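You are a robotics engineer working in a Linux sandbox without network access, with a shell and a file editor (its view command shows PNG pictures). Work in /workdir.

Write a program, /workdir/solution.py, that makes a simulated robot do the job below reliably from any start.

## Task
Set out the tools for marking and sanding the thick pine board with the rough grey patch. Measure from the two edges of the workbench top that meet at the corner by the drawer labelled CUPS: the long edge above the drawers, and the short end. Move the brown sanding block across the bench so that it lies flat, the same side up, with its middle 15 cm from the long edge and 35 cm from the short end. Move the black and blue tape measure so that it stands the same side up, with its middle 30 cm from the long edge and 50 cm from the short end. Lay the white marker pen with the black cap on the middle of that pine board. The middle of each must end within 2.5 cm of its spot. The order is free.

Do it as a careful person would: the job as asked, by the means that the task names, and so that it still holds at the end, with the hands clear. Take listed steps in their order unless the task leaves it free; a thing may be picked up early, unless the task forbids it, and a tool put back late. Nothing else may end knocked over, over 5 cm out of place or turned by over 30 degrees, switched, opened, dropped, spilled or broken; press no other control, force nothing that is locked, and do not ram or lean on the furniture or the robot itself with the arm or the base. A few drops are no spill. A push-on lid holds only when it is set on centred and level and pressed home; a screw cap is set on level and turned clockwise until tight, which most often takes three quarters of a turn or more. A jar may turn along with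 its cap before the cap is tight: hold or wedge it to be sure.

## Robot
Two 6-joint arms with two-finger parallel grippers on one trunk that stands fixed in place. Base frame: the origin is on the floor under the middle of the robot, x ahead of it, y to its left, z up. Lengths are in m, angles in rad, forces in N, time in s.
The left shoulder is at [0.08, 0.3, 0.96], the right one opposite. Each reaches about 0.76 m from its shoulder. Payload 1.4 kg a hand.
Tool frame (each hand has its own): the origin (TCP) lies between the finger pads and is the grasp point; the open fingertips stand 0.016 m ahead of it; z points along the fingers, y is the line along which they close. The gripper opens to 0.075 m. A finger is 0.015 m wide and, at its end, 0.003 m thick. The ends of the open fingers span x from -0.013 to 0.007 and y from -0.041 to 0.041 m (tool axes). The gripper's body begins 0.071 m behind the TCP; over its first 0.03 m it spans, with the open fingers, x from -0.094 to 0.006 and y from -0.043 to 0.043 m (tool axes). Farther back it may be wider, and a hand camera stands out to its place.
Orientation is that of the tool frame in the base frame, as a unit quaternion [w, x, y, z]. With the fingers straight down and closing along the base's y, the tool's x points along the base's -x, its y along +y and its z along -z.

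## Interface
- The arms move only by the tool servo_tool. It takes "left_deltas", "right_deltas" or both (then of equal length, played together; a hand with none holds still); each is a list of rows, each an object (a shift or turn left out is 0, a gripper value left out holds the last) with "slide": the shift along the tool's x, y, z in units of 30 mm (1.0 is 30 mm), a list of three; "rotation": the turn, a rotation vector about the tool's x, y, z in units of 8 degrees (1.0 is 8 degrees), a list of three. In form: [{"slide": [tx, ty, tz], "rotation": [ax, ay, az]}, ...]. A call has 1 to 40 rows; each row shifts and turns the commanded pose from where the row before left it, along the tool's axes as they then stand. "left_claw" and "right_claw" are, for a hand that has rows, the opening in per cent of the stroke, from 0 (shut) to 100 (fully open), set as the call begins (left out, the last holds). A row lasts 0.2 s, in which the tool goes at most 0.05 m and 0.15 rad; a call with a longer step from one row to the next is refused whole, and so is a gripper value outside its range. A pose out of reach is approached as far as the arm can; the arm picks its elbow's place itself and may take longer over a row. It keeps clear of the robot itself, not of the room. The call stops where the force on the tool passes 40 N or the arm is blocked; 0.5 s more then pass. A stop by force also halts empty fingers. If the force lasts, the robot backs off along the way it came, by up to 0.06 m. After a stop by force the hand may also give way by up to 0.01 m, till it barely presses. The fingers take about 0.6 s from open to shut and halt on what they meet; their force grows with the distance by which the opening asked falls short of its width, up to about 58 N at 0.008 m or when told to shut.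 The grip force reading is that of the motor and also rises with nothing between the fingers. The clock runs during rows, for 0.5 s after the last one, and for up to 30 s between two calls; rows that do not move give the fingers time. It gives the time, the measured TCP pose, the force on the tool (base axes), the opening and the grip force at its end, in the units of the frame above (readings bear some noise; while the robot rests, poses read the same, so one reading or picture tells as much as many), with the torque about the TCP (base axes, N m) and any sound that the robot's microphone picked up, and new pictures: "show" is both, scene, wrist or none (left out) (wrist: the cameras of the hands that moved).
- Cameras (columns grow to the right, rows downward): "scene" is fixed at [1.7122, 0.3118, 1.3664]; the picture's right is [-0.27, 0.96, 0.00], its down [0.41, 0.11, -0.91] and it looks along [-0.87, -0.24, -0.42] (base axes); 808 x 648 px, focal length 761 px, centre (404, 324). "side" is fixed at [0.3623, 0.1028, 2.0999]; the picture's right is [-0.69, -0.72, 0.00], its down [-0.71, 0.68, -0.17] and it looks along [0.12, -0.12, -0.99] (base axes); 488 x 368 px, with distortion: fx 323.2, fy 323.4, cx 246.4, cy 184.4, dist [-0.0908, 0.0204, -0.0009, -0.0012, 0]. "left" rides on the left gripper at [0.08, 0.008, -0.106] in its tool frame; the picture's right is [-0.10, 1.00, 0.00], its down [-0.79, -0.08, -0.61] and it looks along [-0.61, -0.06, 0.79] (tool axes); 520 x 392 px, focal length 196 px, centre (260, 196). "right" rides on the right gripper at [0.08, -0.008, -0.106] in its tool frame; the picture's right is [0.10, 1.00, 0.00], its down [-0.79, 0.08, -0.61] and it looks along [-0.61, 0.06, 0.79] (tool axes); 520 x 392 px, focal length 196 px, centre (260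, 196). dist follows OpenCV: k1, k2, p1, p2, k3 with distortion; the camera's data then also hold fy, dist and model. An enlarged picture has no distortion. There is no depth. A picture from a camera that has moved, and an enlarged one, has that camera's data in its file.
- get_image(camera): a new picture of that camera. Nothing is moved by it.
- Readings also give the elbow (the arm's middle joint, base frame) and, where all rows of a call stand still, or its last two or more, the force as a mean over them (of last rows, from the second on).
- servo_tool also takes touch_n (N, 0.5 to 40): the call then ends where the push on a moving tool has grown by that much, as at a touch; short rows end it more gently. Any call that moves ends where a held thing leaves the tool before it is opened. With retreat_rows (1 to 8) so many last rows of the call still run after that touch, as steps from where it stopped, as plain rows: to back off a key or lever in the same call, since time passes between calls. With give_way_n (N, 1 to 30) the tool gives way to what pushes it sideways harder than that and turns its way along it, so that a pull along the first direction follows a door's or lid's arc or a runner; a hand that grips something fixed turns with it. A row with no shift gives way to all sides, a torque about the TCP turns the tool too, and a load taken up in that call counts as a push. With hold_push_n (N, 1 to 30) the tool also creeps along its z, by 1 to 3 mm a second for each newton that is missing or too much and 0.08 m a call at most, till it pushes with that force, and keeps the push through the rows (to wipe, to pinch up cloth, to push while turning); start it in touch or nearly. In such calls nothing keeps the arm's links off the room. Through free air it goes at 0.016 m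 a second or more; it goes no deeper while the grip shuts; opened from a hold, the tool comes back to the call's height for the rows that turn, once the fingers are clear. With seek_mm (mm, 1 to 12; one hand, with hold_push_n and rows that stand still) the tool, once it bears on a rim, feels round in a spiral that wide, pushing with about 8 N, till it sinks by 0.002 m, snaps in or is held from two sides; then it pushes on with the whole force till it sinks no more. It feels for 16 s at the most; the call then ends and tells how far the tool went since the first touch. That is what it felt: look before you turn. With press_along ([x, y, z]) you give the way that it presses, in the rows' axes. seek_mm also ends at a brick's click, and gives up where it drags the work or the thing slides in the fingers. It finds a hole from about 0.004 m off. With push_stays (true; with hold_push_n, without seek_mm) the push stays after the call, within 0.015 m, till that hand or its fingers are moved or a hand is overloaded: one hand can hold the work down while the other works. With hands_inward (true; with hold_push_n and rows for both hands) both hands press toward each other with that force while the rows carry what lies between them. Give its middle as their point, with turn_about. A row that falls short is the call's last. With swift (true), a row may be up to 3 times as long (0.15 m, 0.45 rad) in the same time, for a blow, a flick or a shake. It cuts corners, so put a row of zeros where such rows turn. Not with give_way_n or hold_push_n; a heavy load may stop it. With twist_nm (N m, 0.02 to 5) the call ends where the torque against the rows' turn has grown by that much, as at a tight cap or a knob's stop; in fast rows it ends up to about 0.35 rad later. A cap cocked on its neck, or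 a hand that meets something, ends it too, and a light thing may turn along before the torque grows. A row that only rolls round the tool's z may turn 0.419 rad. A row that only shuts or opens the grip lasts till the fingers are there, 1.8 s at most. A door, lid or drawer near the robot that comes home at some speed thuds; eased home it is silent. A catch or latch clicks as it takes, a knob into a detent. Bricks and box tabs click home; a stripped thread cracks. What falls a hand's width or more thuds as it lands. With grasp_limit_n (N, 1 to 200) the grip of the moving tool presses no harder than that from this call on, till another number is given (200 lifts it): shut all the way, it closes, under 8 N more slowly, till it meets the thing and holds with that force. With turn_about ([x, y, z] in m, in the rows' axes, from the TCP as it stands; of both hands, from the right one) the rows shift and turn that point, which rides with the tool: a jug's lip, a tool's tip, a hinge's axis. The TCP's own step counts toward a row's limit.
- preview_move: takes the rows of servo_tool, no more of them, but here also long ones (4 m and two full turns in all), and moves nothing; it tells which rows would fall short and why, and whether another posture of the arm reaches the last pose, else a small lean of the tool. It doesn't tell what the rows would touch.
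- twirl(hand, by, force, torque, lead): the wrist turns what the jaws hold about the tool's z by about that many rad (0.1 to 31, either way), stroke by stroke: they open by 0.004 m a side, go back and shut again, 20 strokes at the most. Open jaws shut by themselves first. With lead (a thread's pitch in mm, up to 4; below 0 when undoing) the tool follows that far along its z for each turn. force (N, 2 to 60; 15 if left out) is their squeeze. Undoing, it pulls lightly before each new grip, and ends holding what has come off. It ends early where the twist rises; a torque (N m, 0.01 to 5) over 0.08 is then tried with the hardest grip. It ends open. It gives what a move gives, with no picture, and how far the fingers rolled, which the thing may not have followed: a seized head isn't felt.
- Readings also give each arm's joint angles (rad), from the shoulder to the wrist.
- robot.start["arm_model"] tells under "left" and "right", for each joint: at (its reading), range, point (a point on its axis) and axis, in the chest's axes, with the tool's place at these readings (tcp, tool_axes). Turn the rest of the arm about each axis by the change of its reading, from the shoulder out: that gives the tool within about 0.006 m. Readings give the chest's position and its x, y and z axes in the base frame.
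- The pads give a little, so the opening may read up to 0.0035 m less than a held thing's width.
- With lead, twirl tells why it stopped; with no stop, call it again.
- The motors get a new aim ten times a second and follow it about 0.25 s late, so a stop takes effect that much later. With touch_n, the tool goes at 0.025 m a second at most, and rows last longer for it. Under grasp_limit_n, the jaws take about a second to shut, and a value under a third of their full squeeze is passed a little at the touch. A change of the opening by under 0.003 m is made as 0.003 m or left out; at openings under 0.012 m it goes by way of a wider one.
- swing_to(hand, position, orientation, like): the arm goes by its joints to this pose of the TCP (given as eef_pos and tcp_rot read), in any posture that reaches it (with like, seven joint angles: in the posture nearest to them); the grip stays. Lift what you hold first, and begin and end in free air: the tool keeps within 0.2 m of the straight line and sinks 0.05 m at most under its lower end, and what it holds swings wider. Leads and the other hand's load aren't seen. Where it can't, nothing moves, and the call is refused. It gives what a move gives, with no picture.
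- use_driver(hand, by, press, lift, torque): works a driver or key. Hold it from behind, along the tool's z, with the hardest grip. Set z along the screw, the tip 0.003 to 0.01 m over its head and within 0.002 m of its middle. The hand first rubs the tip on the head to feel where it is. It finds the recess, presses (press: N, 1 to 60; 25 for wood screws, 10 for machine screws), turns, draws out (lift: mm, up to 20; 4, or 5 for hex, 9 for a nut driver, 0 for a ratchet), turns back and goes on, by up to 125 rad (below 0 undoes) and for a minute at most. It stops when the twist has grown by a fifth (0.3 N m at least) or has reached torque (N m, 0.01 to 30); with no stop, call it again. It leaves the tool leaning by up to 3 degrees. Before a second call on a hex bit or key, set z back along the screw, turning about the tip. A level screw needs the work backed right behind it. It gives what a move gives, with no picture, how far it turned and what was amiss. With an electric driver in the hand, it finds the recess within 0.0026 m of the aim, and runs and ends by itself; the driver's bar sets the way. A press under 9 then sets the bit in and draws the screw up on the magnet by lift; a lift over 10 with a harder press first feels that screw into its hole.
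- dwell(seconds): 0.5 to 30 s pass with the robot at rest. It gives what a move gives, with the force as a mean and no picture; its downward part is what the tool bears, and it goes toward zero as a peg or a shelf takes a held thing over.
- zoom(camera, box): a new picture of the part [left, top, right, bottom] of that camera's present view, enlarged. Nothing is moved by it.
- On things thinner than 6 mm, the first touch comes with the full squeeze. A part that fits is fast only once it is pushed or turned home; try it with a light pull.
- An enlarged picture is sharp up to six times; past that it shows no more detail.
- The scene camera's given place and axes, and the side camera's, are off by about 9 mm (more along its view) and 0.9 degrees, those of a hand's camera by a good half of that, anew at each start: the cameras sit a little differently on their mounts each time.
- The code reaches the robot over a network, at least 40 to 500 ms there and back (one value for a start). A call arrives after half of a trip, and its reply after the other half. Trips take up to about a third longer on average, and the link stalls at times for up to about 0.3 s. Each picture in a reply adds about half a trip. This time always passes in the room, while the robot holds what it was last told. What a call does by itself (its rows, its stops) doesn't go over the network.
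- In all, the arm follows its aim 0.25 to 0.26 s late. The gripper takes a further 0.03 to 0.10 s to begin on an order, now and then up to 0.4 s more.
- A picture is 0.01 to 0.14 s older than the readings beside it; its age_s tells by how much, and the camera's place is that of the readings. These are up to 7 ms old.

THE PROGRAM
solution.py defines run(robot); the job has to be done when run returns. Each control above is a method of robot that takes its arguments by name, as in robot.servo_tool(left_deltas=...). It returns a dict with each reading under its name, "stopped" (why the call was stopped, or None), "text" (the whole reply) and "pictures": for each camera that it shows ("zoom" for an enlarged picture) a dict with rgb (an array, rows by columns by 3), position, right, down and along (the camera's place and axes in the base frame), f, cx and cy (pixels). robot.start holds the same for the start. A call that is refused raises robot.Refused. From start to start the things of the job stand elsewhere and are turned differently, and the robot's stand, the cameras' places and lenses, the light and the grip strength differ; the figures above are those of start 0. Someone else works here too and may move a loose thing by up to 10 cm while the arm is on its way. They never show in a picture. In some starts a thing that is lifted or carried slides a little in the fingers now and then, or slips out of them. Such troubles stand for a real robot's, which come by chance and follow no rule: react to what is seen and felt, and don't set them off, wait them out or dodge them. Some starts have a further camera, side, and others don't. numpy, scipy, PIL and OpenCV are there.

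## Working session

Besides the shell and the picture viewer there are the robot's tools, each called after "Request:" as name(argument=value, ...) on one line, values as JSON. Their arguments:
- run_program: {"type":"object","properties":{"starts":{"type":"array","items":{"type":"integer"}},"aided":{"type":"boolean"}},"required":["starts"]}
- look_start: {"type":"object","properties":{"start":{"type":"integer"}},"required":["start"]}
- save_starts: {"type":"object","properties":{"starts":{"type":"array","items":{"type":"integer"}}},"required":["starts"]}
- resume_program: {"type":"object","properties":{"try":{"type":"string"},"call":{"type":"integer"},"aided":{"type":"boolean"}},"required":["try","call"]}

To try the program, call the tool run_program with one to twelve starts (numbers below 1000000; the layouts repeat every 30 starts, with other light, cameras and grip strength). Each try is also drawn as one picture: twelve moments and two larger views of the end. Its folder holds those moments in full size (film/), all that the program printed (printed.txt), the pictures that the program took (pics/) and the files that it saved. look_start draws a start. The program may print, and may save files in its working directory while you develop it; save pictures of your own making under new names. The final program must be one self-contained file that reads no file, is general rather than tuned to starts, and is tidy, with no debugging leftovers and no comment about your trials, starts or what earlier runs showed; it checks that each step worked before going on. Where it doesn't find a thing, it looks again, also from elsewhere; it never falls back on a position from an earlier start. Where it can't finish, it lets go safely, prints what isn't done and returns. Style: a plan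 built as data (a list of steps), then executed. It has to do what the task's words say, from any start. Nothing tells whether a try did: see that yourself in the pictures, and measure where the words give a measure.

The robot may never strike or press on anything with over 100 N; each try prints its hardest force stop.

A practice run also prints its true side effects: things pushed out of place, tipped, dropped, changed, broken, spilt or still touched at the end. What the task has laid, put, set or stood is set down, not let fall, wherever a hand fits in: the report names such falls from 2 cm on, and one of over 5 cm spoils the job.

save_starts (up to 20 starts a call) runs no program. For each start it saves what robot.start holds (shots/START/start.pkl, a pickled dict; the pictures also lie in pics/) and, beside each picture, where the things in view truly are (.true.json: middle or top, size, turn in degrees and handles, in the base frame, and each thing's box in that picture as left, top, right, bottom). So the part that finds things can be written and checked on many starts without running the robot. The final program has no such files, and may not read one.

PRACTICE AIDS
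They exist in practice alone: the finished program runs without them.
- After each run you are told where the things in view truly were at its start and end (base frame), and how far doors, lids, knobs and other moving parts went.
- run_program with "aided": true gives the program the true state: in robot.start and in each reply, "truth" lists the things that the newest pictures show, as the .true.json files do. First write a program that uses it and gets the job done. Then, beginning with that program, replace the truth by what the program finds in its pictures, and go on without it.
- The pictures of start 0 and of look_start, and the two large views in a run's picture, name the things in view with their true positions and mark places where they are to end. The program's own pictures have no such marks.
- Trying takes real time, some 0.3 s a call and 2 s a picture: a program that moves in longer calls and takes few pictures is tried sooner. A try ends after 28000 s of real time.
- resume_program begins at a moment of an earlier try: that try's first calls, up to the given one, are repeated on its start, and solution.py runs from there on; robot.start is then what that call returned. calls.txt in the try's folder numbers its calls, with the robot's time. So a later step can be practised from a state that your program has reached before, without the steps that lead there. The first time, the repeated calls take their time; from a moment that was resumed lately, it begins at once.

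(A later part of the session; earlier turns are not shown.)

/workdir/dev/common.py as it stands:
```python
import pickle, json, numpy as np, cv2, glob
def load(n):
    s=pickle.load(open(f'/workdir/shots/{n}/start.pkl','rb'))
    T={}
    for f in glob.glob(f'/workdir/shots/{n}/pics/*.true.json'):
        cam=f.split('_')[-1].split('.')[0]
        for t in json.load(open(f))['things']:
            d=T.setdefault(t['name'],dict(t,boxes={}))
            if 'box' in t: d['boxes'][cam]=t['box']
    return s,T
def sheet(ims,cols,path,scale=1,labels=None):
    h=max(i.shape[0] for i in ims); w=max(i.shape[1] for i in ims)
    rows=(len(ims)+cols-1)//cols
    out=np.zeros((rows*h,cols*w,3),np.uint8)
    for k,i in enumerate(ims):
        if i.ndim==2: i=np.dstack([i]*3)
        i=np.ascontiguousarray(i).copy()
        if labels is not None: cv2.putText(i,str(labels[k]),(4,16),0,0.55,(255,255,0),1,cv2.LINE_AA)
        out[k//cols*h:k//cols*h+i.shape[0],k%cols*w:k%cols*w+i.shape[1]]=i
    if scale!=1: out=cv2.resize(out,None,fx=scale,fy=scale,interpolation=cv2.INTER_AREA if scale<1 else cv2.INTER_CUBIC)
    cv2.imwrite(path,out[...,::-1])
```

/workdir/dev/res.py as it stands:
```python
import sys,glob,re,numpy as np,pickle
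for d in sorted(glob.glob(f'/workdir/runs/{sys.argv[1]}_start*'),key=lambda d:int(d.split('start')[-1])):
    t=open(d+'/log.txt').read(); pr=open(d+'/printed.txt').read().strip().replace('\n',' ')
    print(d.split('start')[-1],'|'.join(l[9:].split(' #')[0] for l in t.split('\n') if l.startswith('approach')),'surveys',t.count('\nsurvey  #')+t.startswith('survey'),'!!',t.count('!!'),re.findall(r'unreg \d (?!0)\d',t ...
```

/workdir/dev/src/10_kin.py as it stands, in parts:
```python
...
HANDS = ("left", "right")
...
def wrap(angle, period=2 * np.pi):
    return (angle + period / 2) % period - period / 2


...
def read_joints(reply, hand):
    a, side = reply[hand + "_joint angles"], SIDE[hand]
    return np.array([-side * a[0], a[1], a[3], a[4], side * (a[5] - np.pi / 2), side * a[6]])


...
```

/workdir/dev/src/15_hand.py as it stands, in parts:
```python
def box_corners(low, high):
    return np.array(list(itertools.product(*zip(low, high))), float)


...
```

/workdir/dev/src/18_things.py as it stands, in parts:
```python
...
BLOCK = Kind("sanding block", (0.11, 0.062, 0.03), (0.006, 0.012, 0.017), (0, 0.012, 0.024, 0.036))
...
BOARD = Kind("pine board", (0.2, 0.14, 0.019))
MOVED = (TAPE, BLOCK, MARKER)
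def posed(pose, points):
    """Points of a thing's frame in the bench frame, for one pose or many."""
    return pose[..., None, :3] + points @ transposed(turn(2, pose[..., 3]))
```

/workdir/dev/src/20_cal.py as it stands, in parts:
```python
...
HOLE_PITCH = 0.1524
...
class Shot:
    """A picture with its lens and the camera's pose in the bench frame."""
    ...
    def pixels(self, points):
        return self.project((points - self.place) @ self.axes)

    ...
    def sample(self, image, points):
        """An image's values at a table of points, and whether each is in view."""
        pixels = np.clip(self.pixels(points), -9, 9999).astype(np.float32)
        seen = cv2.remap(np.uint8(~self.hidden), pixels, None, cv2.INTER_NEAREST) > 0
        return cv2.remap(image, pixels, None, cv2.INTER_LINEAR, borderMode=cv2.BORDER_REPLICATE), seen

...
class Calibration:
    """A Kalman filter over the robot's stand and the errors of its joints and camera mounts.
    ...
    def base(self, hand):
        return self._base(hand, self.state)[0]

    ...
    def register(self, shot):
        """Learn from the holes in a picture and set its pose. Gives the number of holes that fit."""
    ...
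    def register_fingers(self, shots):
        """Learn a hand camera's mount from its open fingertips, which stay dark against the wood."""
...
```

Request:
run_program(starts=[121,125,129,130,131,135,136,140,142,145], aided=true)

```text
start 121: the program ran to its end; ended at 273 s after 149 calls; force stops 0; side effects: none; picture: runs/009_start121/film.png
truly, at the start (base frame, m): marker pen middle [0.385, -0.197, 0.909], turned 0.0 degrees; pine board middle [0.618, -0.251, 0.909], turned -32.0 degrees; tape measure middle [0.462, 0.133, 0.933], turned -90.0 degrees; workbench top [0.9, -0.47, 0.9], turned -90.0 degrees; sanding block middle [0.661, 0.17, 0.915], turned 0.0 degrees; workbench end top [0.8, 0.35, 0.9], turned -90.0 degrees; kitchen scale middle [0.48, 0.44, 0.909], turned -90.0 degrees; cups drawer middle [0.514, 0.234, 0.746], slid to 0.0 (shut 0.0, open 0.33); tools drawer middle [0.514, -0.556, 0.746], slid to 0.0 (shut 0.0, open 0.33); dial middle [0.68, 0.49, 0.948], turned to 0.0 degrees (shut 0.0, open 355.0); kitchen timer middle [0.68, 0.49, 0.917], turned -75.0 degrees
truly, at the end (base frame, m): marker pen middle [0.62, -0.255, 0.928], turned 0.0 degrees; pine board middle [0.618, -0.251, 0.909], turned -32.0 degrees; tape measure middle [0.61, 0.065, 0.933], turned -135.0 degrees; workbench top [0.9, -0.47, 0.9], turned -90.0 degrees; sanding block middle [0.467, 0.204, 0.915], turned 1.0 degrees; workbench end top [0.8, 0.35, 0.9], turned -90.0 degrees; kitchen scale middle [0.48, 0.44, 0.909], turned -90.0 degrees; tools drawer middle [0.514, -0.556, 0.746], slid to 0.0 (shut 0.0, open 0.33); dial middle [0.68, 0.49, 0.948], turned to 0.0 degrees (shut 0.0, open 355.0); kitchen timer middle [0.68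, 0.49, 0.917], turned -75.0 degrees
truly, parts that move: cups drawer slides from 0 (shut) to 330 (open) mm: 0 at the start, 0 to 0 on the way, 0 at the end; tools drawer slides from 0 (shut) to 330 (open) mm: 0 at the start, 0 to 0 on the way, 0 at the end; dial turns from 0 (shut) to 355 (open) degrees: 0 at the start, 0 to 0 on the way, 0 at the end; kitchen scale tare button slides from 0 (shut) to 2 (open) mm: -0 at the start, -0 to -0 on the way, -0 at the end; tape drawer slides from 0 (shut) to 330 (open) mm: 0 at the start, 0 to 0 on the way, 0 at the end
Looking again: the sanding block is no longer where it was.

start 125: the program ran to its end; ended at 429 s after 208 calls; force stops 0; side effects: none; picture: runs/009_start125/film.png
truly, at the start (base frame, m): marker pen middle [0.414, -0.123, 0.909], turned 0.0 degrees; pine board middle [0.687, -0.147, 0.909], turned 63.0 degrees; tape measure middle [0.531, 0.146, 0.933], turned -90.0 degrees; workbench top [0.95, -0.42, 0.9], turned -90.0 degrees; sanding block middle [0.797, 0.33, 0.915], turned 0.0 degrees; workbench end top [0.85, 0.4, 0.9], turned -90.0 degrees; kitchen scale tare button middle [0.444, 0.435, 0.919], slid to -0.0 (shut 0.0, open 0.002); cups drawer middle [0.564, 0.284, 0.746], slid to 0.0 (shut 0.0, open 0.33); kitchen scale middle [0.53, 0.49, 0.909], turned -90.0 degrees; tape drawer middle [0.564, -0.111, 0.746], slid to 0.0 (shut 0.0, open 0.33); tools drawer middle [0.564, -0.506, 0.746], slid to 0.0 (shut 0.0, open 0.33)
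truly, at the end (base frame, m): marker pen middle [0.688, -0.15, 0.928], turned 1.0 degrees; pine board middle [0.687, -0.147, 0.909], turned 63.0 degrees; tape measure middle [0.663, 0.105, 0.933], turned -31.0 degrees; workbench top [0.95, -0.42, 0.9], turned -90.0 degrees; sanding block middle [0.513, 0.257, 0.915], turned -1.0 degrees; workbench end top [0.85, 0.4, 0.9], turned -90.0 degrees; kitchen scale tare button middle [0.444, 0.435, 0.919], slid to -0.0 (shut 0.0, open 0.002); kitchen scale middle [0.53, 0.49, 0.909], turned -90.0 degrees; tools drawer middle [0.564, -0.506, 0.746], slid to 0.0 (shut 0.0, open 0.33)
truly, parts that move: kitchen scale tare button slides from 0 (shut) to 2 (open) mm: -0 at the start, -0 to -0 on the way, -0 at the end; cups drawer slides from 0 (shut) to 330 (open) mm: 0 at the start, 0 to 0 on the way, 0 at the end; tape drawer slides from 0 (shut) to 330 (open) mm: 0 at the start, 0 to 0 on the way, 0 at the end; tools drawer slides from 0 (shut) to 330 (open) mm: 0 at the start, 0 to 0 on the way, 0 at the end; dial turns from 0 (shut) to 355 (open) degrees: 0 at the start, 0 to 0 on the way, 0 at the end
Looking again: the marker pen is no longer where it was.

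start 129: the program ran to its end; ended at 381 s after 200 calls; force stops 0; side effects: none; picture: runs/009_start129/film.png
truly, at the start (base frame, m): marker pen middle [0.465, -0.169, 0.909], turned 0.0 degrees; pine board middle [0.72, -0.316, 0.909], turned -74.0 degrees; tape measure middle [0.499, -0.043, 0.933], turned -90.0 degrees; workbench top [0.95, -0.62, 0.9], turned -90.0 degrees; sanding block middle [0.762, 0.007, 0.915], turned 0.0 degrees; workbench end top [0.85, 0.2, 0.9], turned -90.0 degrees; kitchen scale middle [0.53, 0.29, 0.909], turned -90.0 degrees; tape drawer middle [0.564, -0.311, 0.746], slid to 0.0 (shut 0.0, open 0.33); cups drawer middle [0.564, 0.084, 0.746], slid to 0.0 (shut 0.0, open 0.33); kitchen timer middle [0.73, 0.34, 0.917], turned -75.0 degrees; dial middle [0.73, 0.34, 0.948], turned to 0.0 degrees (shut 0.0, open 355.0)
truly, at the end (base frame, m): marker pen middle [0.717, -0.318, 0.928], turned 0.0 degrees; pine board middle [0.721, -0.317, 0.909], turned -74.0 degrees; tape measure middle [0.662, -0.087, 0.933], turned -134.0 degrees; workbench top [0.95, -0.62, 0.9], turned -90.0 degrees; sanding block middle [0.51, 0.061, 0.915], turned 0.0 degrees; workbench end top [0.85, 0.2, 0.9], turned -90.0 degrees; kitchen scale middle [0.53, 0.29, 0.909], turned -90.0 degrees
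truly, parts that move: tape drawer slides from 0 (shut) to 330 (open) mm: 0 at the start, 0 to 0 on the way, 0 at the end; cups drawer slides from 0 (shut) to 330 (open) mm: 0 at the start, 0 to 0 on the way, 0 at the end; dial turns from 0 (shut) to 355 (open) degrees: 0 at the start, 0 to 0 on the way, 0 at the end; kitchen scale tare button slides from 0 (shut) to 2 (open) mm: -0 at the start, -0 to -0 on the way, -0 at the end

start 130: the program ran to its end; ended at 335 s after 150 calls; force stops 0; side effects: none; picture: runs/009_start130/film.png
truly, at the start (base frame, m): marker pen middle [0.537, -0.202, 0.909], turned 0.0 degrees; pine board middle [0.712, -0.105, 0.909], turned -76.0 degrees; tape measure middle [0.553, 0.025, 0.933], turned -90.0 degrees; workbench top [0.95, -0.47, 0.9], turned -90.0 degrees; sanding block middle [0.618, 0.192, 0.915], turned 0.0 degrees; workbench end top [0.85, 0.35, 0.9], turned -90.0 degrees; kitchen scale tare button middle [0.444, 0.385, 0.919], slid to -0.0 (shut 0.0, open 0.002); kitchen scale middle [0.53, 0.44, 0.909], turned -90.0 degrees; cups drawer middle [0.564, 0.234, 0.746], slid to 0.0 (shut 0.0, open 0.33); tape drawer middle [0.564, -0.161, 0.746], slid to 0.0 (shut 0.0, open 0.33); tools drawer middle [0.564, -0.556, 0.746], slid to 0.0 (shut 0.0, open 0.33)
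truly, at the end (base frame, m): marker pen middle [0.713, -0.11, 0.928], turned 14.0 degrees; pine board middle [0.712, -0.105, 0.909], turned -76.0 degrees; tape measure middle [0.662, 0.056, 0.933], turned -30.0 degrees; workbench top [0.95, -0.47, 0.9], turned -90.0 degrees; sanding block middle [0.513, 0.208, 0.915], turned 0.0 degrees; workbench end top [0.85, 0.35, 0.9], turned -90.0 degrees; kitchen scale tare button middle [0.444, 0.385, 0.919], slid to -0.0 (shut 0.0, open 0.002); kitchen scale middle [0.53, 0.44, 0.909], turned -90.0 degrees; tools drawer middle [0.564, -0.556, 0.746], slid to 0.0 (shut 0.0, open 0.33)
truly, parts that move: kitchen scale tare button slides from 0 (shut) to 2 (open) mm: -0 at the start, -0 to -0 on the way, -0 at the end; cups drawer slides from 0 (shut) to 330 (open) mm: 0 at the start, 0 to 0 on the way, 0 at the end; tape drawer slides from 0 (shut) to 330 (open) mm: 0 at the start, 0 to 0 on the way, 0 at the end; tools drawer slides from 0 (shut) to 330 (open) mm: 0 at the start, 0 to 0 on the way, 0 at the end; dial turns from 0 (shut) to 355 (open) degrees: 0 at the start, 0 to 0 on the way, 0 at the end
Looking again: the sanding block is no longer where it was.

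start 131: the program ran to its end; ended at 229 s after 130 calls; force stops 0; side effects: none; picture: runs/009_start131/film.png
truly, at the start (base frame, m): marker pen middle [0.479, 0.043, 0.909], turned 0.0 degrees; pine board middle [0.694, -0.105, 0.909], turned 82.0 degrees; tape measure middle [0.596, 0.086, 0.933], turned -90.0 degrees; workbench top [0.95, -0.47, 0.9], turned -90.0 degrees; sanding block middle [0.748, 0.313, 0.915], turned 0.0 degrees; workbench end top [0.85, 0.35, 0.9], turned -90.0 degrees; kitchen scale tare button middle [0.444, 0.385, 0.919], slid to -0.0 (shut 0.0, open 0.002); kitchen scale middle [0.53, 0.44, 0.909], turned -90.0 degrees; cups drawer middle [0.564, 0.234, 0.746], slid to 0.0 (shut 0.0, open 0.33); tape drawer middle [0.564, -0.161, 0.746], slid to 0.0 (shut 0.0, open 0.33); tools drawer middle [0.564, -0.556, 0.746], slid to 0.0 (shut 0.0, open 0.33)
truly, at the end (base frame, m): marker pen middle [0.697, -0.107, 0.928], turned 15.0 degrees; pine board middle [0.694, -0.105, 0.909], turned 82.0 degrees; tape measure middle [0.669, 0.053, 0.933], turned -31.0 degrees; workbench top [0.95, -0.47, 0.9], turned -90.0 degrees; sanding block middle [0.514, 0.208, 0.915], turned 0.0 degrees; workbench end top [0.85, 0.35, 0.9], turned -90.0 degrees; kitchen scale tare button middle [0.444, 0.385, 0.919], slid to -0.0 (shut 0.0, open 0.002); kitchen scale middle [0.53, 0.44, 0.909], turned -90.0 degrees; tools drawer middle [0.564, -0.556, 0.746], slid to 0.0 (shut 0.0, open 0.33)
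truly, parts that move: kitchen scale tare button slides from 0 (shut) to 2 (open) mm: -0 at the start, -0 to -0 on the way, -0 at the end; cups drawer slides from 0 (shut) to 330 (open) mm: 0 at the start, 0 to 0 on the way, 0 at the end; tape drawer slides from 0 (shut) to 330 (open) mm: 0 at the start, 0 to 0 on the way, 0 at the end; tools drawer slides from 0 (shut) to 330 (open) mm: 0 at the start, 0 to 0 on the way, 0 at the end; dial turns from 0 (shut) to 355 (open) degrees: 0 at the start, 0 to 0 on the way, 0 at the end

start 135: the program ran to its end; ended at 383 s after 185 calls; force stops 0; side effects: none; picture: runs/009_start135/film.png
truly, at the start (base frame, m): marker pen middle [0.497, -0.098, 0.909], turned 0.0 degrees; pine board middle [0.696, -0.184, 0.909], turned 81.0 degrees; tape measure middle [0.497, 0.05, 0.933], turned -90.0 degrees; workbench top [0.95, -0.52, 0.9], turned -90.0 degrees; sanding block middle [0.771, 0.138, 0.915], turned 0.0 degrees; workbench end top [0.85, 0.3, 0.9], turned -90.0 degrees; kitchen scale tare button middle [0.444, 0.335, 0.919], slid to -0.0 (shut 0.0, open 0.002); kitchen scale middle [0.53, 0.39, 0.909], turned -90.0 degrees; tape drawer middle [0.564, -0.211, 0.746], slid to 0.0 (shut 0.0, open 0.33); cups drawer middle [0.564, 0.184, 0.746], slid to 0.0 (shut 0.0, open 0.33); tools drawer middle [0.564, -0.606, 0.746], slid to 0.0 (shut 0.0, open 0.33); kitchen timer middle [0.73, 0.44, 0.917], turned -75.0 degrees
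truly, at the end (base frame, m): marker pen middle [0.698, -0.188, 0.928], turned 0.0 degrees; pine board middle [0.696, -0.184, 0.909], turned 81.0 degrees; tape measure middle [0.666, 0.004, 0.933], turned -30.0 degrees; workbench top [0.95, -0.52, 0.9], turned -90.0 degrees; sanding block middle [0.513, 0.155, 0.915], turned 0.0 degrees; workbench end top [0.85, 0.3, 0.9], turned -90.0 degrees; kitchen scale tare button middle [0.444, 0.335, 0.919], slid to -0.0 (shut 0.0, open 0.002); kitchen scale middle [0.53, 0.39, 0.909], turned -90.0 degrees
truly, parts that move: kitchen scale tare button slides from 0 (shut) to 2 (open) mm: -0 at the start, -0 to -0 on the way, -0 at the end; tape drawer slides from 0 (shut) to 330 (open) mm: 0 at the start, 0 to 0 on the way, 0 at the end; cups drawer slides from 0 (shut) to 330 (open) mm: 0 at the start, 0 to 0 on the way, 0 at the end; tools drawer slides from 0 (shut) to 330 (open) mm: 0 at the start, 0 to 0 on the way, 0 at the end; dial turns from 0 (shut) to 355 (open) degrees: 0 at the start, 0 to 0 on the way, 0 at the end
Looking again: the sanding block is not in the fingers.

start 136: the program ran to its end; ended at 264 s after 146 calls; force stops 0; side effects: none; picture: runs/009_start136/film.png
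truly, at the start (base frame, m): marker pen middle [0.378, -0.144, 0.909], turned 0.0 degrees; pine board middle [0.715, -0.248, 0.909], turned 107.0 degrees; tape measure middle [0.455, -0.058, 0.933], turned -90.0 degrees; workbench top [0.9, -0.57, 0.9], turned -90.0 degrees; sanding block middle [0.73, 0.104, 0.915], turned 0.0 degrees; workbench end top [0.8, 0.25, 0.9], turned -90.0 degrees; kitchen scale tare button middle [0.394, 0.285, 0.919], slid to -0.0 (shut 0.0, open 0.002); kitchen scale middle [0.48, 0.34, 0.909], turned -90.0 degrees; cups drawer middle [0.514, 0.134, 0.746], slid to 0.0 (shut 0.0, open 0.33); dial middle [0.68, 0.39, 0.948], turned to 0.0 degrees (shut 0.0, open 355.0); kitchen timer middle [0.68, 0.39, 0.917], turned -75.0 degrees; tools drawer middle [0.514, -0.656, 0.746], slid to 0.0 (shut 0.0, open 0.33); tape drawer middle [0.514, -0.261, 0.746], slid to 0.0 (shut 0.0, open 0.33)
truly, at the end (base frame, m): marker pen middle [0.719, -0.25, 0.928], turned 0.0 degrees; pine board middle [0.715, -0.248, 0.909], turned 107.0 degrees; tape measure middle [0.616, -0.038, 0.933], turned -120.0 degrees; workbench top [0.9, -0.57, 0.9], turned -90.0 degrees; sanding block middle [0.47, 0.108, 0.915], turned 2.0 degrees; workbench end top [0.8, 0.25, 0.9], turned -90.0 degrees; kitchen scale tare button middle [0.394, 0.285, 0.919], slid to -0.0 (shut 0.0, open 0.002); kitchen scale middle [0.48, 0.34, 0.909], turned -90.0 degrees; dial middle [0.68, 0.39, 0.948], turned to 0.0 degrees (shut 0.0, open 355.0); kitchen timer middle [0.68, 0.39, 0.917], turned -75.0 degrees; tools drawer middle [0.514, -0.656, 0.746], slid to 0.0 (shut 0.0, open 0.33)
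truly, parts that move: kitchen scale tare button slides from 0 (shut) to 2 (open) mm: -0 at the start, -0 to -0 on the way, -0 at the end; cups drawer slides from 0 (shut) to 330 (open) mm: 0 at the start, 0 to 0 on the way, 0 at the end; dial turns from 0 (shut) to 355 (open) degrees: 0 at the start, 0 to 0 on the way, 0 at the end; tools drawer slides from 0 (shut) to 330 (open) mm: 0 at the start, 0 to 0 on the way, 0 at the end; tape drawer slides from 0 (shut) to 330 (open) mm: 0 at the start, 0 to 0 on the way, 0 at the end

start 140: the program ran to its end; ended at 272 s after 157 calls; force stops 0; side effects: none; picture: runs/009_start140/film.png
truly, at the start (base frame, m): marker pen middle [0.361, -0.096, 0.909], turned 0.0 degrees; pine board middle [0.561, -0.186, 0.909], turned -103.0 degrees; tape measure middle [0.582, -0.014, 0.933], turned -90.0 degrees; workbench top [0.9, -0.47, 0.9], turned -90.0 degrees; sanding block middle [0.648, 0.268, 0.915], turned 0.0 degrees; workbench end top [0.8, 0.35, 0.9], turned -90.0 degrees; kitchen scale middle [0.48, 0.44, 0.909], turned -90.0 degrees; cups drawer middle [0.514, 0.234, 0.746], slid to 0.0 (shut 0.0, open 0.33); tools drawer middle [0.514, -0.556, 0.746], slid to 0.0 (shut 0.0, open 0.33); dial middle [0.68, 0.49, 0.948], turned to 0.0 degrees (shut 0.0, open 355.0); kitchen timer middle [0.68, 0.49, 0.917], turned -75.0 degrees
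truly, at the end (base frame, m): marker pen middle [0.561, -0.189, 0.928], turned 0.0 degrees; pine board middle [0.561, -0.185, 0.909], turned -103.0 degrees; tape measure middle [0.616, 0.052, 0.933], turned -60.0 degrees; workbench top [0.9, -0.47, 0.9], turned -90.0 degrees; sanding block middle [0.463, 0.208, 0.915], turned 0.0 degrees; workbench end top [0.8, 0.35, 0.9], turned -90.0 degrees; kitchen scale middle [0.48, 0.44, 0.909], turned -90.0 degrees; tools drawer middle [0.514, -0.556, 0.746], slid to 0.0 (shut 0.0, open 0.33); dial middle [0.68, 0.49, 0.948], turned to 0.0 degrees (shut 0.0, open 355.0); kitchen timer middle [0.68, 0.49, 0.917], turned -75.0 degrees
truly, parts that move: cups drawer slides from 0 (shut) to 330 (open) mm: 0 at the start, 0 to 0 on the way, 0 at the end; tools drawer slides from 0 (shut) to 330 (open) mm: 0 at the start, 0 to 0 on the way, 0 at the end; dial turns from 0 (shut) to 355 (open) degrees: 0 at the start, 0 to 0 on the way, 0 at the end; kitchen scale tare button slides from 0 (shut) to 2 (open) mm: -0 at the start, -0 to -0 on the way, -0 at the end; tape drawer slides from 0 (shut) to 330 (open) mm: 0 at the start, 0 to 0 on the way, 0 at the end
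Looking again: the marker pen is no longer where it was.

start 142: the program ran to its end; ended at 254 s after 156 calls; force stops 0; side effects: none; picture: runs/009_start142/film.png
truly, at the start (base frame, m): marker pen middle [0.414, -0.118, 0.909], turned 0.0 degrees; pine board middle [0.634, -0.156, 0.909], turned -125.0 degrees; tape measure middle [0.609, 0.152, 0.933], turned -90.0 degrees; workbench top [0.95, -0.42, 0.9], turned -90.0 degrees; sanding block middle [0.522, 0.354, 0.915], turned 0.0 degrees; workbench end top [0.85, 0.4, 0.9], turned -90.0 degrees; kitchen scale tare button middle [0.444, 0.435, 0.919], slid to -0.0 (shut 0.0, open 0.002); cups drawer middle [0.564, 0.284, 0.746], slid to 0.0 (shut 0.0, open 0.33); kitchen scale middle [0.53, 0.49, 0.909], turned -90.0 degrees; tape drawer middle [0.564, -0.111, 0.746], slid to 0.0 (shut 0.0, open 0.33); tools drawer middle [0.564, -0.506, 0.746], slid to 0.0 (shut 0.0, open 0.33)
truly, at the end (base frame, m): marker pen middle [0.637, -0.156, 0.928], turned 0.0 degrees; pine board middle [0.634, -0.157, 0.909], turned -125.0 degrees; tape measure middle [0.663, 0.106, 0.933], turned -30.0 degrees; workbench top [0.95, -0.42, 0.9], turned -90.0 degrees; sanding block middle [0.511, 0.26, 0.915], turned 1.0 degrees; workbench end top [0.85, 0.4, 0.9], turned -90.0 degrees; kitchen scale middle [0.53, 0.49, 0.909], turned -90.0 degrees; tools drawer middle [0.564, -0.506, 0.746], slid to 0.0 (shut 0.0, open 0.33)
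truly, parts that move: kitchen scale tare button slides from 0 (shut) to 2 (open) mm: -0 at the start, -0 to -0 on the way, -0 at the end; cups drawer slides from 0 (shut) to 330 (open) mm: 0 at the start, 0 to 0 on the way, 0 at the end; tape drawer slides from 0 (shut) to 330 (open) mm: 0 at the start, 0 to 0 on the way, 0 at the end; tools drawer slides from 0 (shut) to 330 (open) mm: 0 at the start, 0 to 0 on the way, 0 at the end; dial turns from 0 (shut) to 355 (open) degrees: 0 at the start, 0 to 0 on the way, 0 at the end

start 145: the program ran to its end; ended at 228 s after 124 calls; force stops 0; side effects: none; picture: runs/009_start145/film.png
truly, at the start (base frame, m): marker pen middle [0.417, 0.015, 0.909], turned 0.0 degrees; pine board middle [0.429, -0.142, 0.909], turned -136.0 degrees; tape measure middle [0.442, 0.195, 0.933], turned -90.0 degrees; workbench top [0.9, -0.42, 0.9], turned -90.0 degrees; sanding block middle [0.557, 0.214, 0.915], turned 0.0 degrees; workbench end top [0.8, 0.4, 0.9], turned -90.0 degrees; kitchen scale tare button middle [0.394, 0.435, 0.919], slid to -0.0 (shut 0.0, open 0.002); kitchen scale middle [0.48, 0.49, 0.909], turned -90.0 degrees; cups drawer middle [0.514, 0.284, 0.746], slid to 0.0 (shut 0.0, open 0.33); tools drawer middle [0.514, -0.506, 0.746], slid to 0.0 (shut 0.0, open 0.33)
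truly, at the end (base frame, m): marker pen middle [0.429, -0.146, 0.927], turned 0.0 degrees; pine board middle [0.429, -0.142, 0.909], turned -136.0 degrees; tape measure middle [0.611, 0.107, 0.933], turned -45.0 degrees; workbench top [0.9, -0.42, 0.9], turned -90.0 degrees; sanding block middle [0.461, 0.258, 0.915], turned 0.0 degrees; workbench end top [0.8, 0.4, 0.9], turned -90.0 degrees; kitchen scale middle [0.48, 0.49, 0.909], turned -90.0 degrees; tools drawer middle [0.514, -0.506, 0.746], slid to 0.0 (shut 0.0, open 0.33); dial middle [0.68, 0.54, 0.948], turned to 0.0 degrees (shut 0.0, open 355.0); kitchen timer middle [0.68, 0.54, 0.917], turned -75.0 degrees; cups drawer middle [0.514, 0.284, 0.746], slid to 0.0 (shut 0.0, open 0.33)
truly, parts that move: kitchen scale tare button slides from 0 (shut) to 2 (open) mm: -0 at the start, -0 to -0 on the way, -0 at the end; cups drawer slides from 0 (shut) to 330 (open) mm: 0 at the start, 0 to 0 on the way, 0 at the end; tools drawer slides from 0 (shut) to 330 (open) mm: 0 at the start, 0 to 0 on the way, 0 at the end; dial turns from 0 (shut) to 355 (open) degrees: 0 at the start, 0 to 0 on the way, 0 at the end; tape drawer slides from 0 (shut) to 330 (open) mm: 0 at the start, 0 to 0 on the way, 0 at the end
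```

```bash
cd /workdir/dev; python res.py 009; awk '/^approach sa c/{n++} n==1' ../runs/009_start135/log.txt | sed -n 1,32p | cut -c1-170
```

```text
121 ta c0.9 L54 o8 z36 y90>45 h20R|sa c0.3 L45 o12 z22 y0>0 h20L|sa c2.7 L54 o36 z26 y-2>0 h20L|ma c0.1 L36 o0 z16 y0>0 h39R surveys 3 !! 0 [] Looking again: the sanding block is no longer where it was.
125 ta c1.5 L54 o0 z36 y-82>-45 h20L|ma c0.6 L48 o24 z15 y0>0 h39R|ta c0.4 L54 o0 z36 y-46>-30 h20L|ma c0.7 L48 o24 z15 y6>0 h39R|sa~ c5.5 L60 o30 z41 y0>0 h0L|sa c0.2 L45 o0 z22 y0>0 h20L surveys 3 !! 0 [] Looking again: the marker pen is no longer where it was.
129 ma c0.7 L48 o24 z15 y0>0 h39R|ta c0.7 L54 o0 z36 y90>45 h20R|sa~ c6.0 L68 o29 z39 y0>0 h0L|sa c0.8 L51 o12 z21 y0>0 h20R|sa c0.1 L30 o0 z23 y0>0 h20L surveys 3 !! 0 [] 
130 ta c1.7 L54 o0 z36 y-82>-30 h20L|sa c0.1 L39 o0 z22 y0>0 h20L|sa c0.1 L33 o0 z23 y-2>0 h20L|ma c1.9 L51 o36 z15 y0>15 h39R surveys 3 !! 0 [] Looking again: the sanding block is no longer where it was.
131 ta c2.6 L54 o8 z36 y-74>-30 h20L|sa c2.8 L51 o36 z21 y0>0 h20L|ma c1.0 L51 o12 z15 y0>15 h39R surveys 2 !! 0 [] 
135 ta c2.2 L57 o8 z44 y-90>-30 h20L|sa~ c5.5 L60 o28 z41 y0>0 h0L|sa c0.2 L45 o0 z22 y0>0 h20L|sa c0.3 L48 o0 z21 y0>0 h20L|ma c1.1 L45 o36 z16 y0>0 h39R surveys 3 !! 0 [] Looking again: the sanding block is not in the fingers.
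136 ta c0.5 L54 o0 z36 y90>60 h20R|ma c1.1 L51 o24 z15 y0>0 h39R|sa~ c5.3 L52 o27 z42 y0>0 h0L|sa c0.2 L42 o0 z22 y0>0 h20L surveys 2 !! 0 [] 
140 ta c2.4 L54 o8 z36 y-74>-60 h20L|sa c0.1 L39 o0 z22 y0>0 h20L|ma c0.1 L24 o0 z17 y0>0 h39R|ma c0.1 L27 o0 z17 y1>0 h39R surveys 3 !! 0 [] Looking again: the marker pen is no longer where it was.
142 ta c3.2 L54 o0 z36 y-66>-30 h20L|sa~ c4.8 L40 o24 z44 y0>0 h0L|sa c0.0 L18 o0 z23 y0>0 h20L|ma c0.2 L45 o0 z16 y0>0 h39R surveys 2 !! 0 [] 
145 ta c1.8 L42 o0 z38 y-82>-45 h20L|sa c0.1 L24 o0 z23 y0>0 h20L|ma c0.0 L21 o0 z17 y0>0 h39R surveys 2 !! 0 [] 
approach sa c0.2 L45 o0 z22 y0>0 h20L #75
   holes 3
     #78 err [-0.   1.8  0.2] [-0.4 -0.2  0.1] z 81.8 trail [ 3.4 -3.9 -4.1] F [-4.6  1.6 -1.6] open 75.0
     #79 err [-3.5 -3.8 -1.6] [0.1 0.5 0. ] z 50.0 trail [ 6.9 -0.2 -2.5] F [-6.3  1.8 -0.9] open 75.0
     #80 err [-0.5 -2.1 -1. ] [-0.   0.3  0.1] z 50.7 trail [ 5.7 -0.  -2.3] F [-5.9  2.1 -1.1] open 75.0
   holes 0
   true [131. -20.  15.] 1.0 0
take  #83
     #83 err [ 8.5 -2.7 22.1] [-0.6 -3.1  0.2] z 43.7 trail [ -2.9   2.5 -24.3] F [-7.3  1.9  1.7] open 75.0
     #84 err [16.7 -5.2 21.5] [-1.5 -6.3 -0. ] z 43.0 trail [-15.7   6.5 -34.5] F [ 6.  -2.7  5.8] open 75.0
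     #85 err [15.1 -2.7 20.8] [-1.8 -8.3  0.1] z 42.4 trail [-22.9   6.7 -44.2] F [ 4.5 -1.7  5.2] open 75.0
     grip 0.0 23N z 41.4
     #87 err [-0.7  0.3 -5.1] [ 0.2  0.7 -0.2] z 76.5 trail [ 0.7 -0.3  5.1] F [ 5.8 -1.3  0.9] open 0.0
     grip 75.0 0N z 76.0
survey  #89
survey fingers {'right', 'left'} unreg 0 0
```

```bash
cd /workdir/dev; cat > lib.py <<'E'
import glob,time,sys,pickle,os
for f in sorted(glob.glob('/workdir/dev/src/*.py')): exec(compile(open(f).read(),f,'exec'))
from common import sheet
np.set_printoptions(precision=1,suppress=True,linewidth=200)
KINDS={k.name:k for k in (*MOVED,BOARD)}
def events(d):
    L=pickle.load(open(d+'/log.pkl','rb')); last={h:L[0][2] for h in HANDS}; T={}; ev=[]; cur=[]
    for i,(n,kw,r,tag) in enumerate(L):
        for t in r.get('truth') or []: T[t['name']]=t
        if n in('servo_tool','dwell'): last={h:r for h in HANDS}
        if n=='get_image' and kw['camera'] in HANDS:
            h=kw['camera']; p=r['pictures'][h]; s=Shot(h,p['rgb'],p['f'],np.array([p['cx'],p['cy']])-0.5,read_joints(last[h],h),last[h][h+'_opening'])
            if tag[0]=='survey': cur.append(s)
            else: ev.append([tag[0],KINDS[tag[1]],s,dict(T),i])
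        if n=='get_image' and kw['camera']=='side' and cur: ev.append(['survey',None,cur,dict(T),i]); cur=[]
    return L[0][2],ev
def build(d):
    start,ev=events(d); cal=Calibration(start); out=[]; fingers=set()
    for tag,k,s,T,i in ev:
        if tag=='survey':
            for h in HANDS:
                if h not in fingers and cal.register_fingers([x for x in s if x.camera==h]): fingers.add(h)
            w=[s[j] for j in (2,1,0,3,6,5,4,7) if not cal.register(s[j])]; n=len([x for x in w if not cal.register(x)])
            e=T['workbench end']['top']; c=np.array([e[0]-0.49,e[1]+0.21]); o=-cal.state[:2]; o=np.r_[o+wrap(c+[0.086,-0.143]-o,HOLE_PITCH),0.9]
        else: n=cal.register(s)
        things={}
        for name,kk in KINDS.items():
            p=np.array(T[name]['centre'])-o; things[kk.name]=np.array([p[0],p[1],round(p[2]-kk.size[2]/2,3) if p[2]-kk.size[2]/2>0.004 else 0,np.radians(T[name]['yaw'])])
        out.append(dict(run=d.split('/')[-1],i=i,tag=tag,kind=k and k.name,shots=[vars(x) for x in (s if tag=='survey' else [s])],things=things,corner=c-o[:2],n=n,base=cal.base('left')))
    os.makedirs('/workdir/dev/ds',exist_ok=True); pickle.dump(out,open('/workdir/dev/ds/'+d.split('/')[-1]+'.pkl','wb'))
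def data(pat='*',tags=None):
    for f in sorted(glob.glob(f'/workdir/dev/ds/{pat}.pkl')):
        for e in pickle.load(open(f,'rb')):
            if tags is None or e['tag'] in tags:
                e['shots']=[Shot(**x) for x in e['shots']]; e['things']={KINDS[k]:v for k,v in e['things'].items()}; e['kind']=KINDS.get(e['kind']); yield e
def draw(im,s,k,pose,col=(0,255,0),scale=1):
    c=box_corners((-k.size[0]/2,-k.size[1]/2,0),(k.size[0]/2,k.size[1]/2,k.size[2])); px=(s.pixels(posed(pose,c))+0.5)*scale-0.5
    for a,b in itertools.combinations(range(8),2):
        if bin(a^b).count('1')==1: cv2.line(im,tuple(np.clip(px[a]*16,-1e5,1e5).astype(int).tolist()),tuple(np.clip(px[b]*16,-1e5,1e5).astype(int).tolist()),col,1,cv2.LINE_AA,4)
if __name__=='__main__':
    for d in sys.argv[1:]: build(d)
E
export OMP_NUM_THREADS=1; time (ls -d ../runs/00[89]_start* | xargs -P2 -n3 python lib.py)
cat > v1.py <<'E'
from lib import *
ims=[];seen=set()
for e in data(tags=['survey']):
    if e['run'] in seen: continue
    seen.add(e['run']); c=e['corner']
    X,Y=np.meshgrid(c[0]+np.arange(-0.05,0.62,0.002),c[1]+np.arange(0.05,-1.1,-0.002),indexing='ij'); P=np.stack([X,Y,0*X+0.019],-1)
    acc=0;W=0
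    for s in e['shots']:
        v,ok=s.sample(s.rgb.astype(np.float32),P); d=np.linalg.norm(P-s.place,axis=-1); w=ok*(s.place[2]/d**2)**3
        acc=acc+v*w[...,None]; W=W+w
    ims.append((acc/np.maximum(W,1e-9)[...,None]).astype(np.uint8))
sheet(ims,3,'../view/a.png')
E
python v1.py
```

```text
real	0m19.886s
user	0m33.675s
sys	0m4.249s
```

View /workdir/view/a.png

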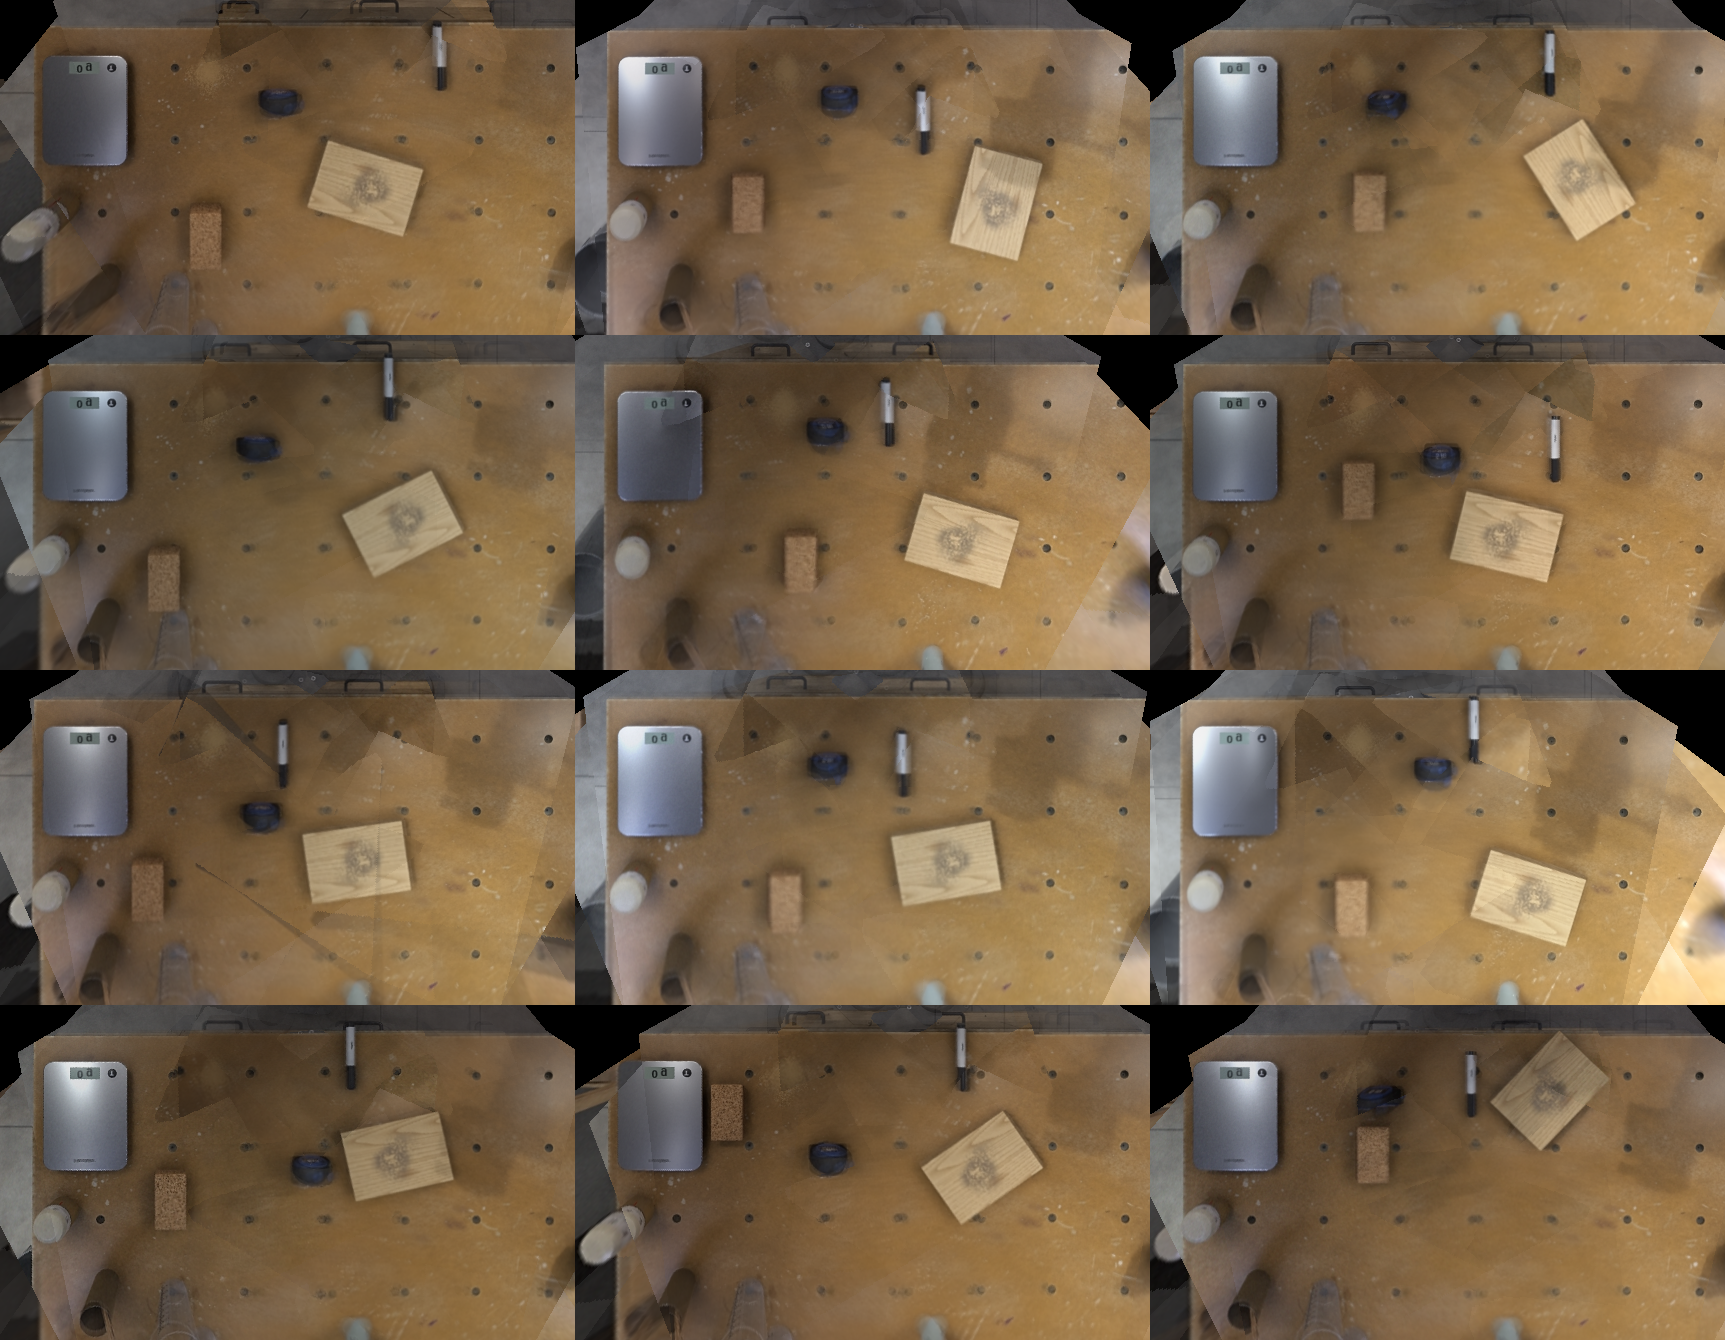

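```bash
cd /workdir/dev; cat > v2.py <<'E'
from lib import *
def feats(s):
    c=np.log(cv2.GaussianBlur(s.rgb.astype(np.float32),(0,0),0.7)+6)
    l=c.mean(-1); hp=l-cv2.GaussianBlur(l,(0,0),1.5); tex=np.log(cv2.medianBlur(cv2.GaussianBlur(np.abs(hp),(0,0),1.0),5)+0.004)
    f=np.dstack([l,c[...,0]-c[...,1],c[...,1]-c[...,2],tex])
    wood=(f[...,1]>0.15)&(f[...,2]>0.3)&~s.hidden
    return f-np.median(f[wood],0),np.median(f[wood],0)
def masks(s,k,p,things):
    def m(k,p,g):
        c=box_corners((-k.size[0]/2-g,-k.size[1]/2-g,0),(k.size[0]/2+g,k.size[1]/2+g,k.size[2]+g)); o=np.zeros(s.hidden.shape,np.uint8)
        cv2.fillConvexPoly(o,cv2.convexHull(np.int32(np.clip(s.pixels(posed(p,c)),-2000,2000).round())),1); return o>0
    oth=np.any([m(a,b,0.003) for a,b in things.items() if a!=k],0)
    return m(k,p,-0.005)&~s.hidden&~oth, m(k,p,0.025)&~m(k,p,0.006)&~s.hidden&~oth
if __name__=='__main__':
  np.set_printoptions(precision=2)
  R={};W=[]
  for e in data():
    for s in e['shots']:
        f,w=feats(s); W.append(w)
        for k in ([e['kind']] if e['kind'] else e['things']):
            if e['tag']=='carry': continue
            a,b=masks(s,k,e['things'][k],e['things'])
            if a.sum()>40 and b.sum()>40: R.setdefault((k.name,e['tag']=='survey'),[]).append(np.r_[np.median(f[a],0),np.median(f[b],0),f[a].std(0)])
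  print('wood',np.percentile(W,[2,50,98],axis=0).T.tolist().__repr__()[:0],np.percentile(W,[2,50,98],axis=0).T.ravel())
  for k,v in sorted(R.items()):
    v=np.array(v); print(k,len(v),'in',v[:,:4].mean(0),v[:,:4].std(0),'| in-out',(v[:,:4]-v[:,4:8]).mean(0),(v[:,:4]-v[:,4:8]).std(0),'| within',v[:,8:].mean(0))
E
python v2.py
```

```text
wood  [ 4.09  4.44  4.88  0.19  0.24  0.29  0.34  0.39  0.44 -4.66 -4.28 -3.88]
('marker pen', False) 33 in [-0.05 -0.18 -0.37  1.6 ] [0.41 0.05 0.05 0.47] | in-out [-0.18 -0.19 -0.39  1.56] [0.45 0.05 0.06 0.33] | within [0.71 0.08 0.11 0.7 ]
('marker pen', True) 86 in [ 0.04 -0.22 -0.42  1.8 ] [0.44 0.03 0.03 0.18] | in-out [ 0.12 -0.21 -0.37  1.78] [0.46 0.05 0.1  0.21] | within [0.52 0.06 0.08 0.37]
('pine board', True) 182 in [ 0.45 -0.11 -0.15  0.47] [0.15 0.01 0.02 0.32] | in-out [ 0.35 -0.11 -0.17  0.44] [0.09 0.02 0.05 0.32] | within [0.15 0.02 0.03 0.56]
('sanding block', False) 64 in [ 0.05  0.02 -0.08  1.22] [0.16 0.02 0.03 0.2 ] | in-out [-0.06  0.03 -0.04  1.19] [0.2  0.04 0.09 0.2 ] | within [0.26 0.04 0.06 0.3 ]
('sanding block', True) 154 in [ 0.02  0.01 -0.09  0.91] [0.2  0.02 0.02 0.2 ] | in-out [ 0.16  0.01 -0.04  0.85] [0.11 0.03 0.1  0.2 ] | within [0.18 0.03 0.03 0.31]
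('tape measure', False) 41 in [-1.3  -0.16 -0.38  0.83] [0.17 0.02 0.03 0.21] | in-out [-1.35 -0.1  -0.19  0.78] [0.26 0.05 0.12 0.3 ] | within [0.36 0.07 0.1  0.54]
('tape measure', True) 144 in [-0.57 -0.22 -0.45  1.47] [0.29 0.04 0.08 0.4 ] | in-out [-0.5  -0.22 -0.45  1.45] [0.22 0.04 0.09 0.41] | within [0.31 0.1  0.18 0.53]
```

```bash
cd /workdir/dev; cat > v3.py <<'E'
from lib import *
def feats(s):
    c=np.log(cv2.GaussianBlur(s.rgb.astype(np.float32),(0,0),0.7)+6)
    l=c.mean(-1); hp=l-cv2.GaussianBlur(l,(0,0),1.5); tex=np.log(cv2.medianBlur(cv2.GaussianBlur(np.abs(hp),(0,0),1.0),5)+0.004)
    r,b=c[...,0]-c[...,1],c[...,1]-c[...,2]
    f=np.dstack([l,(r+b)/2,r-0.6*b,tex])
    wood=(r>0.15)&(b>0.3)&~s.hidden
    return f-np.median(f[wood],0)
ims=[];n=0
def g(a,lo,hi): return np.uint8(np.clip((a-lo)/(hi-lo),0,1)*255)
for e in data(tags=['approach']):
    if e['kind']==BLOCK:
        n+=1
        if n%9==1:
            s=e['shots'][0]; f=feats(s); im=s.rgb.copy(); draw(im,s,BLOCK,e['things'][BLOCK]); c=np.s_[:230,90:430]
            ims+=[im[c],g(f[...,1],-0.3,0.1)[c],g(f[...,2],-0.08,0.12)[c],g(f[...,3],-0.3,1.5)[c]]
for e in list(data(tags=['survey']))[::13]:
    s=e['shots'][6]; f=feats(s); c=np.s_[:230,90:430]
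    ims+=[s.rgb[c],g(f[...,1],-0.3,0.1)[c],g(f[...,2],-0.08,0.12)[c],g(f[...,3],-0.3,1.5)[c]]
sheet(ims,4,'../view/a.png',0.9)
E
python v3.py
```

```text
(no output)
```

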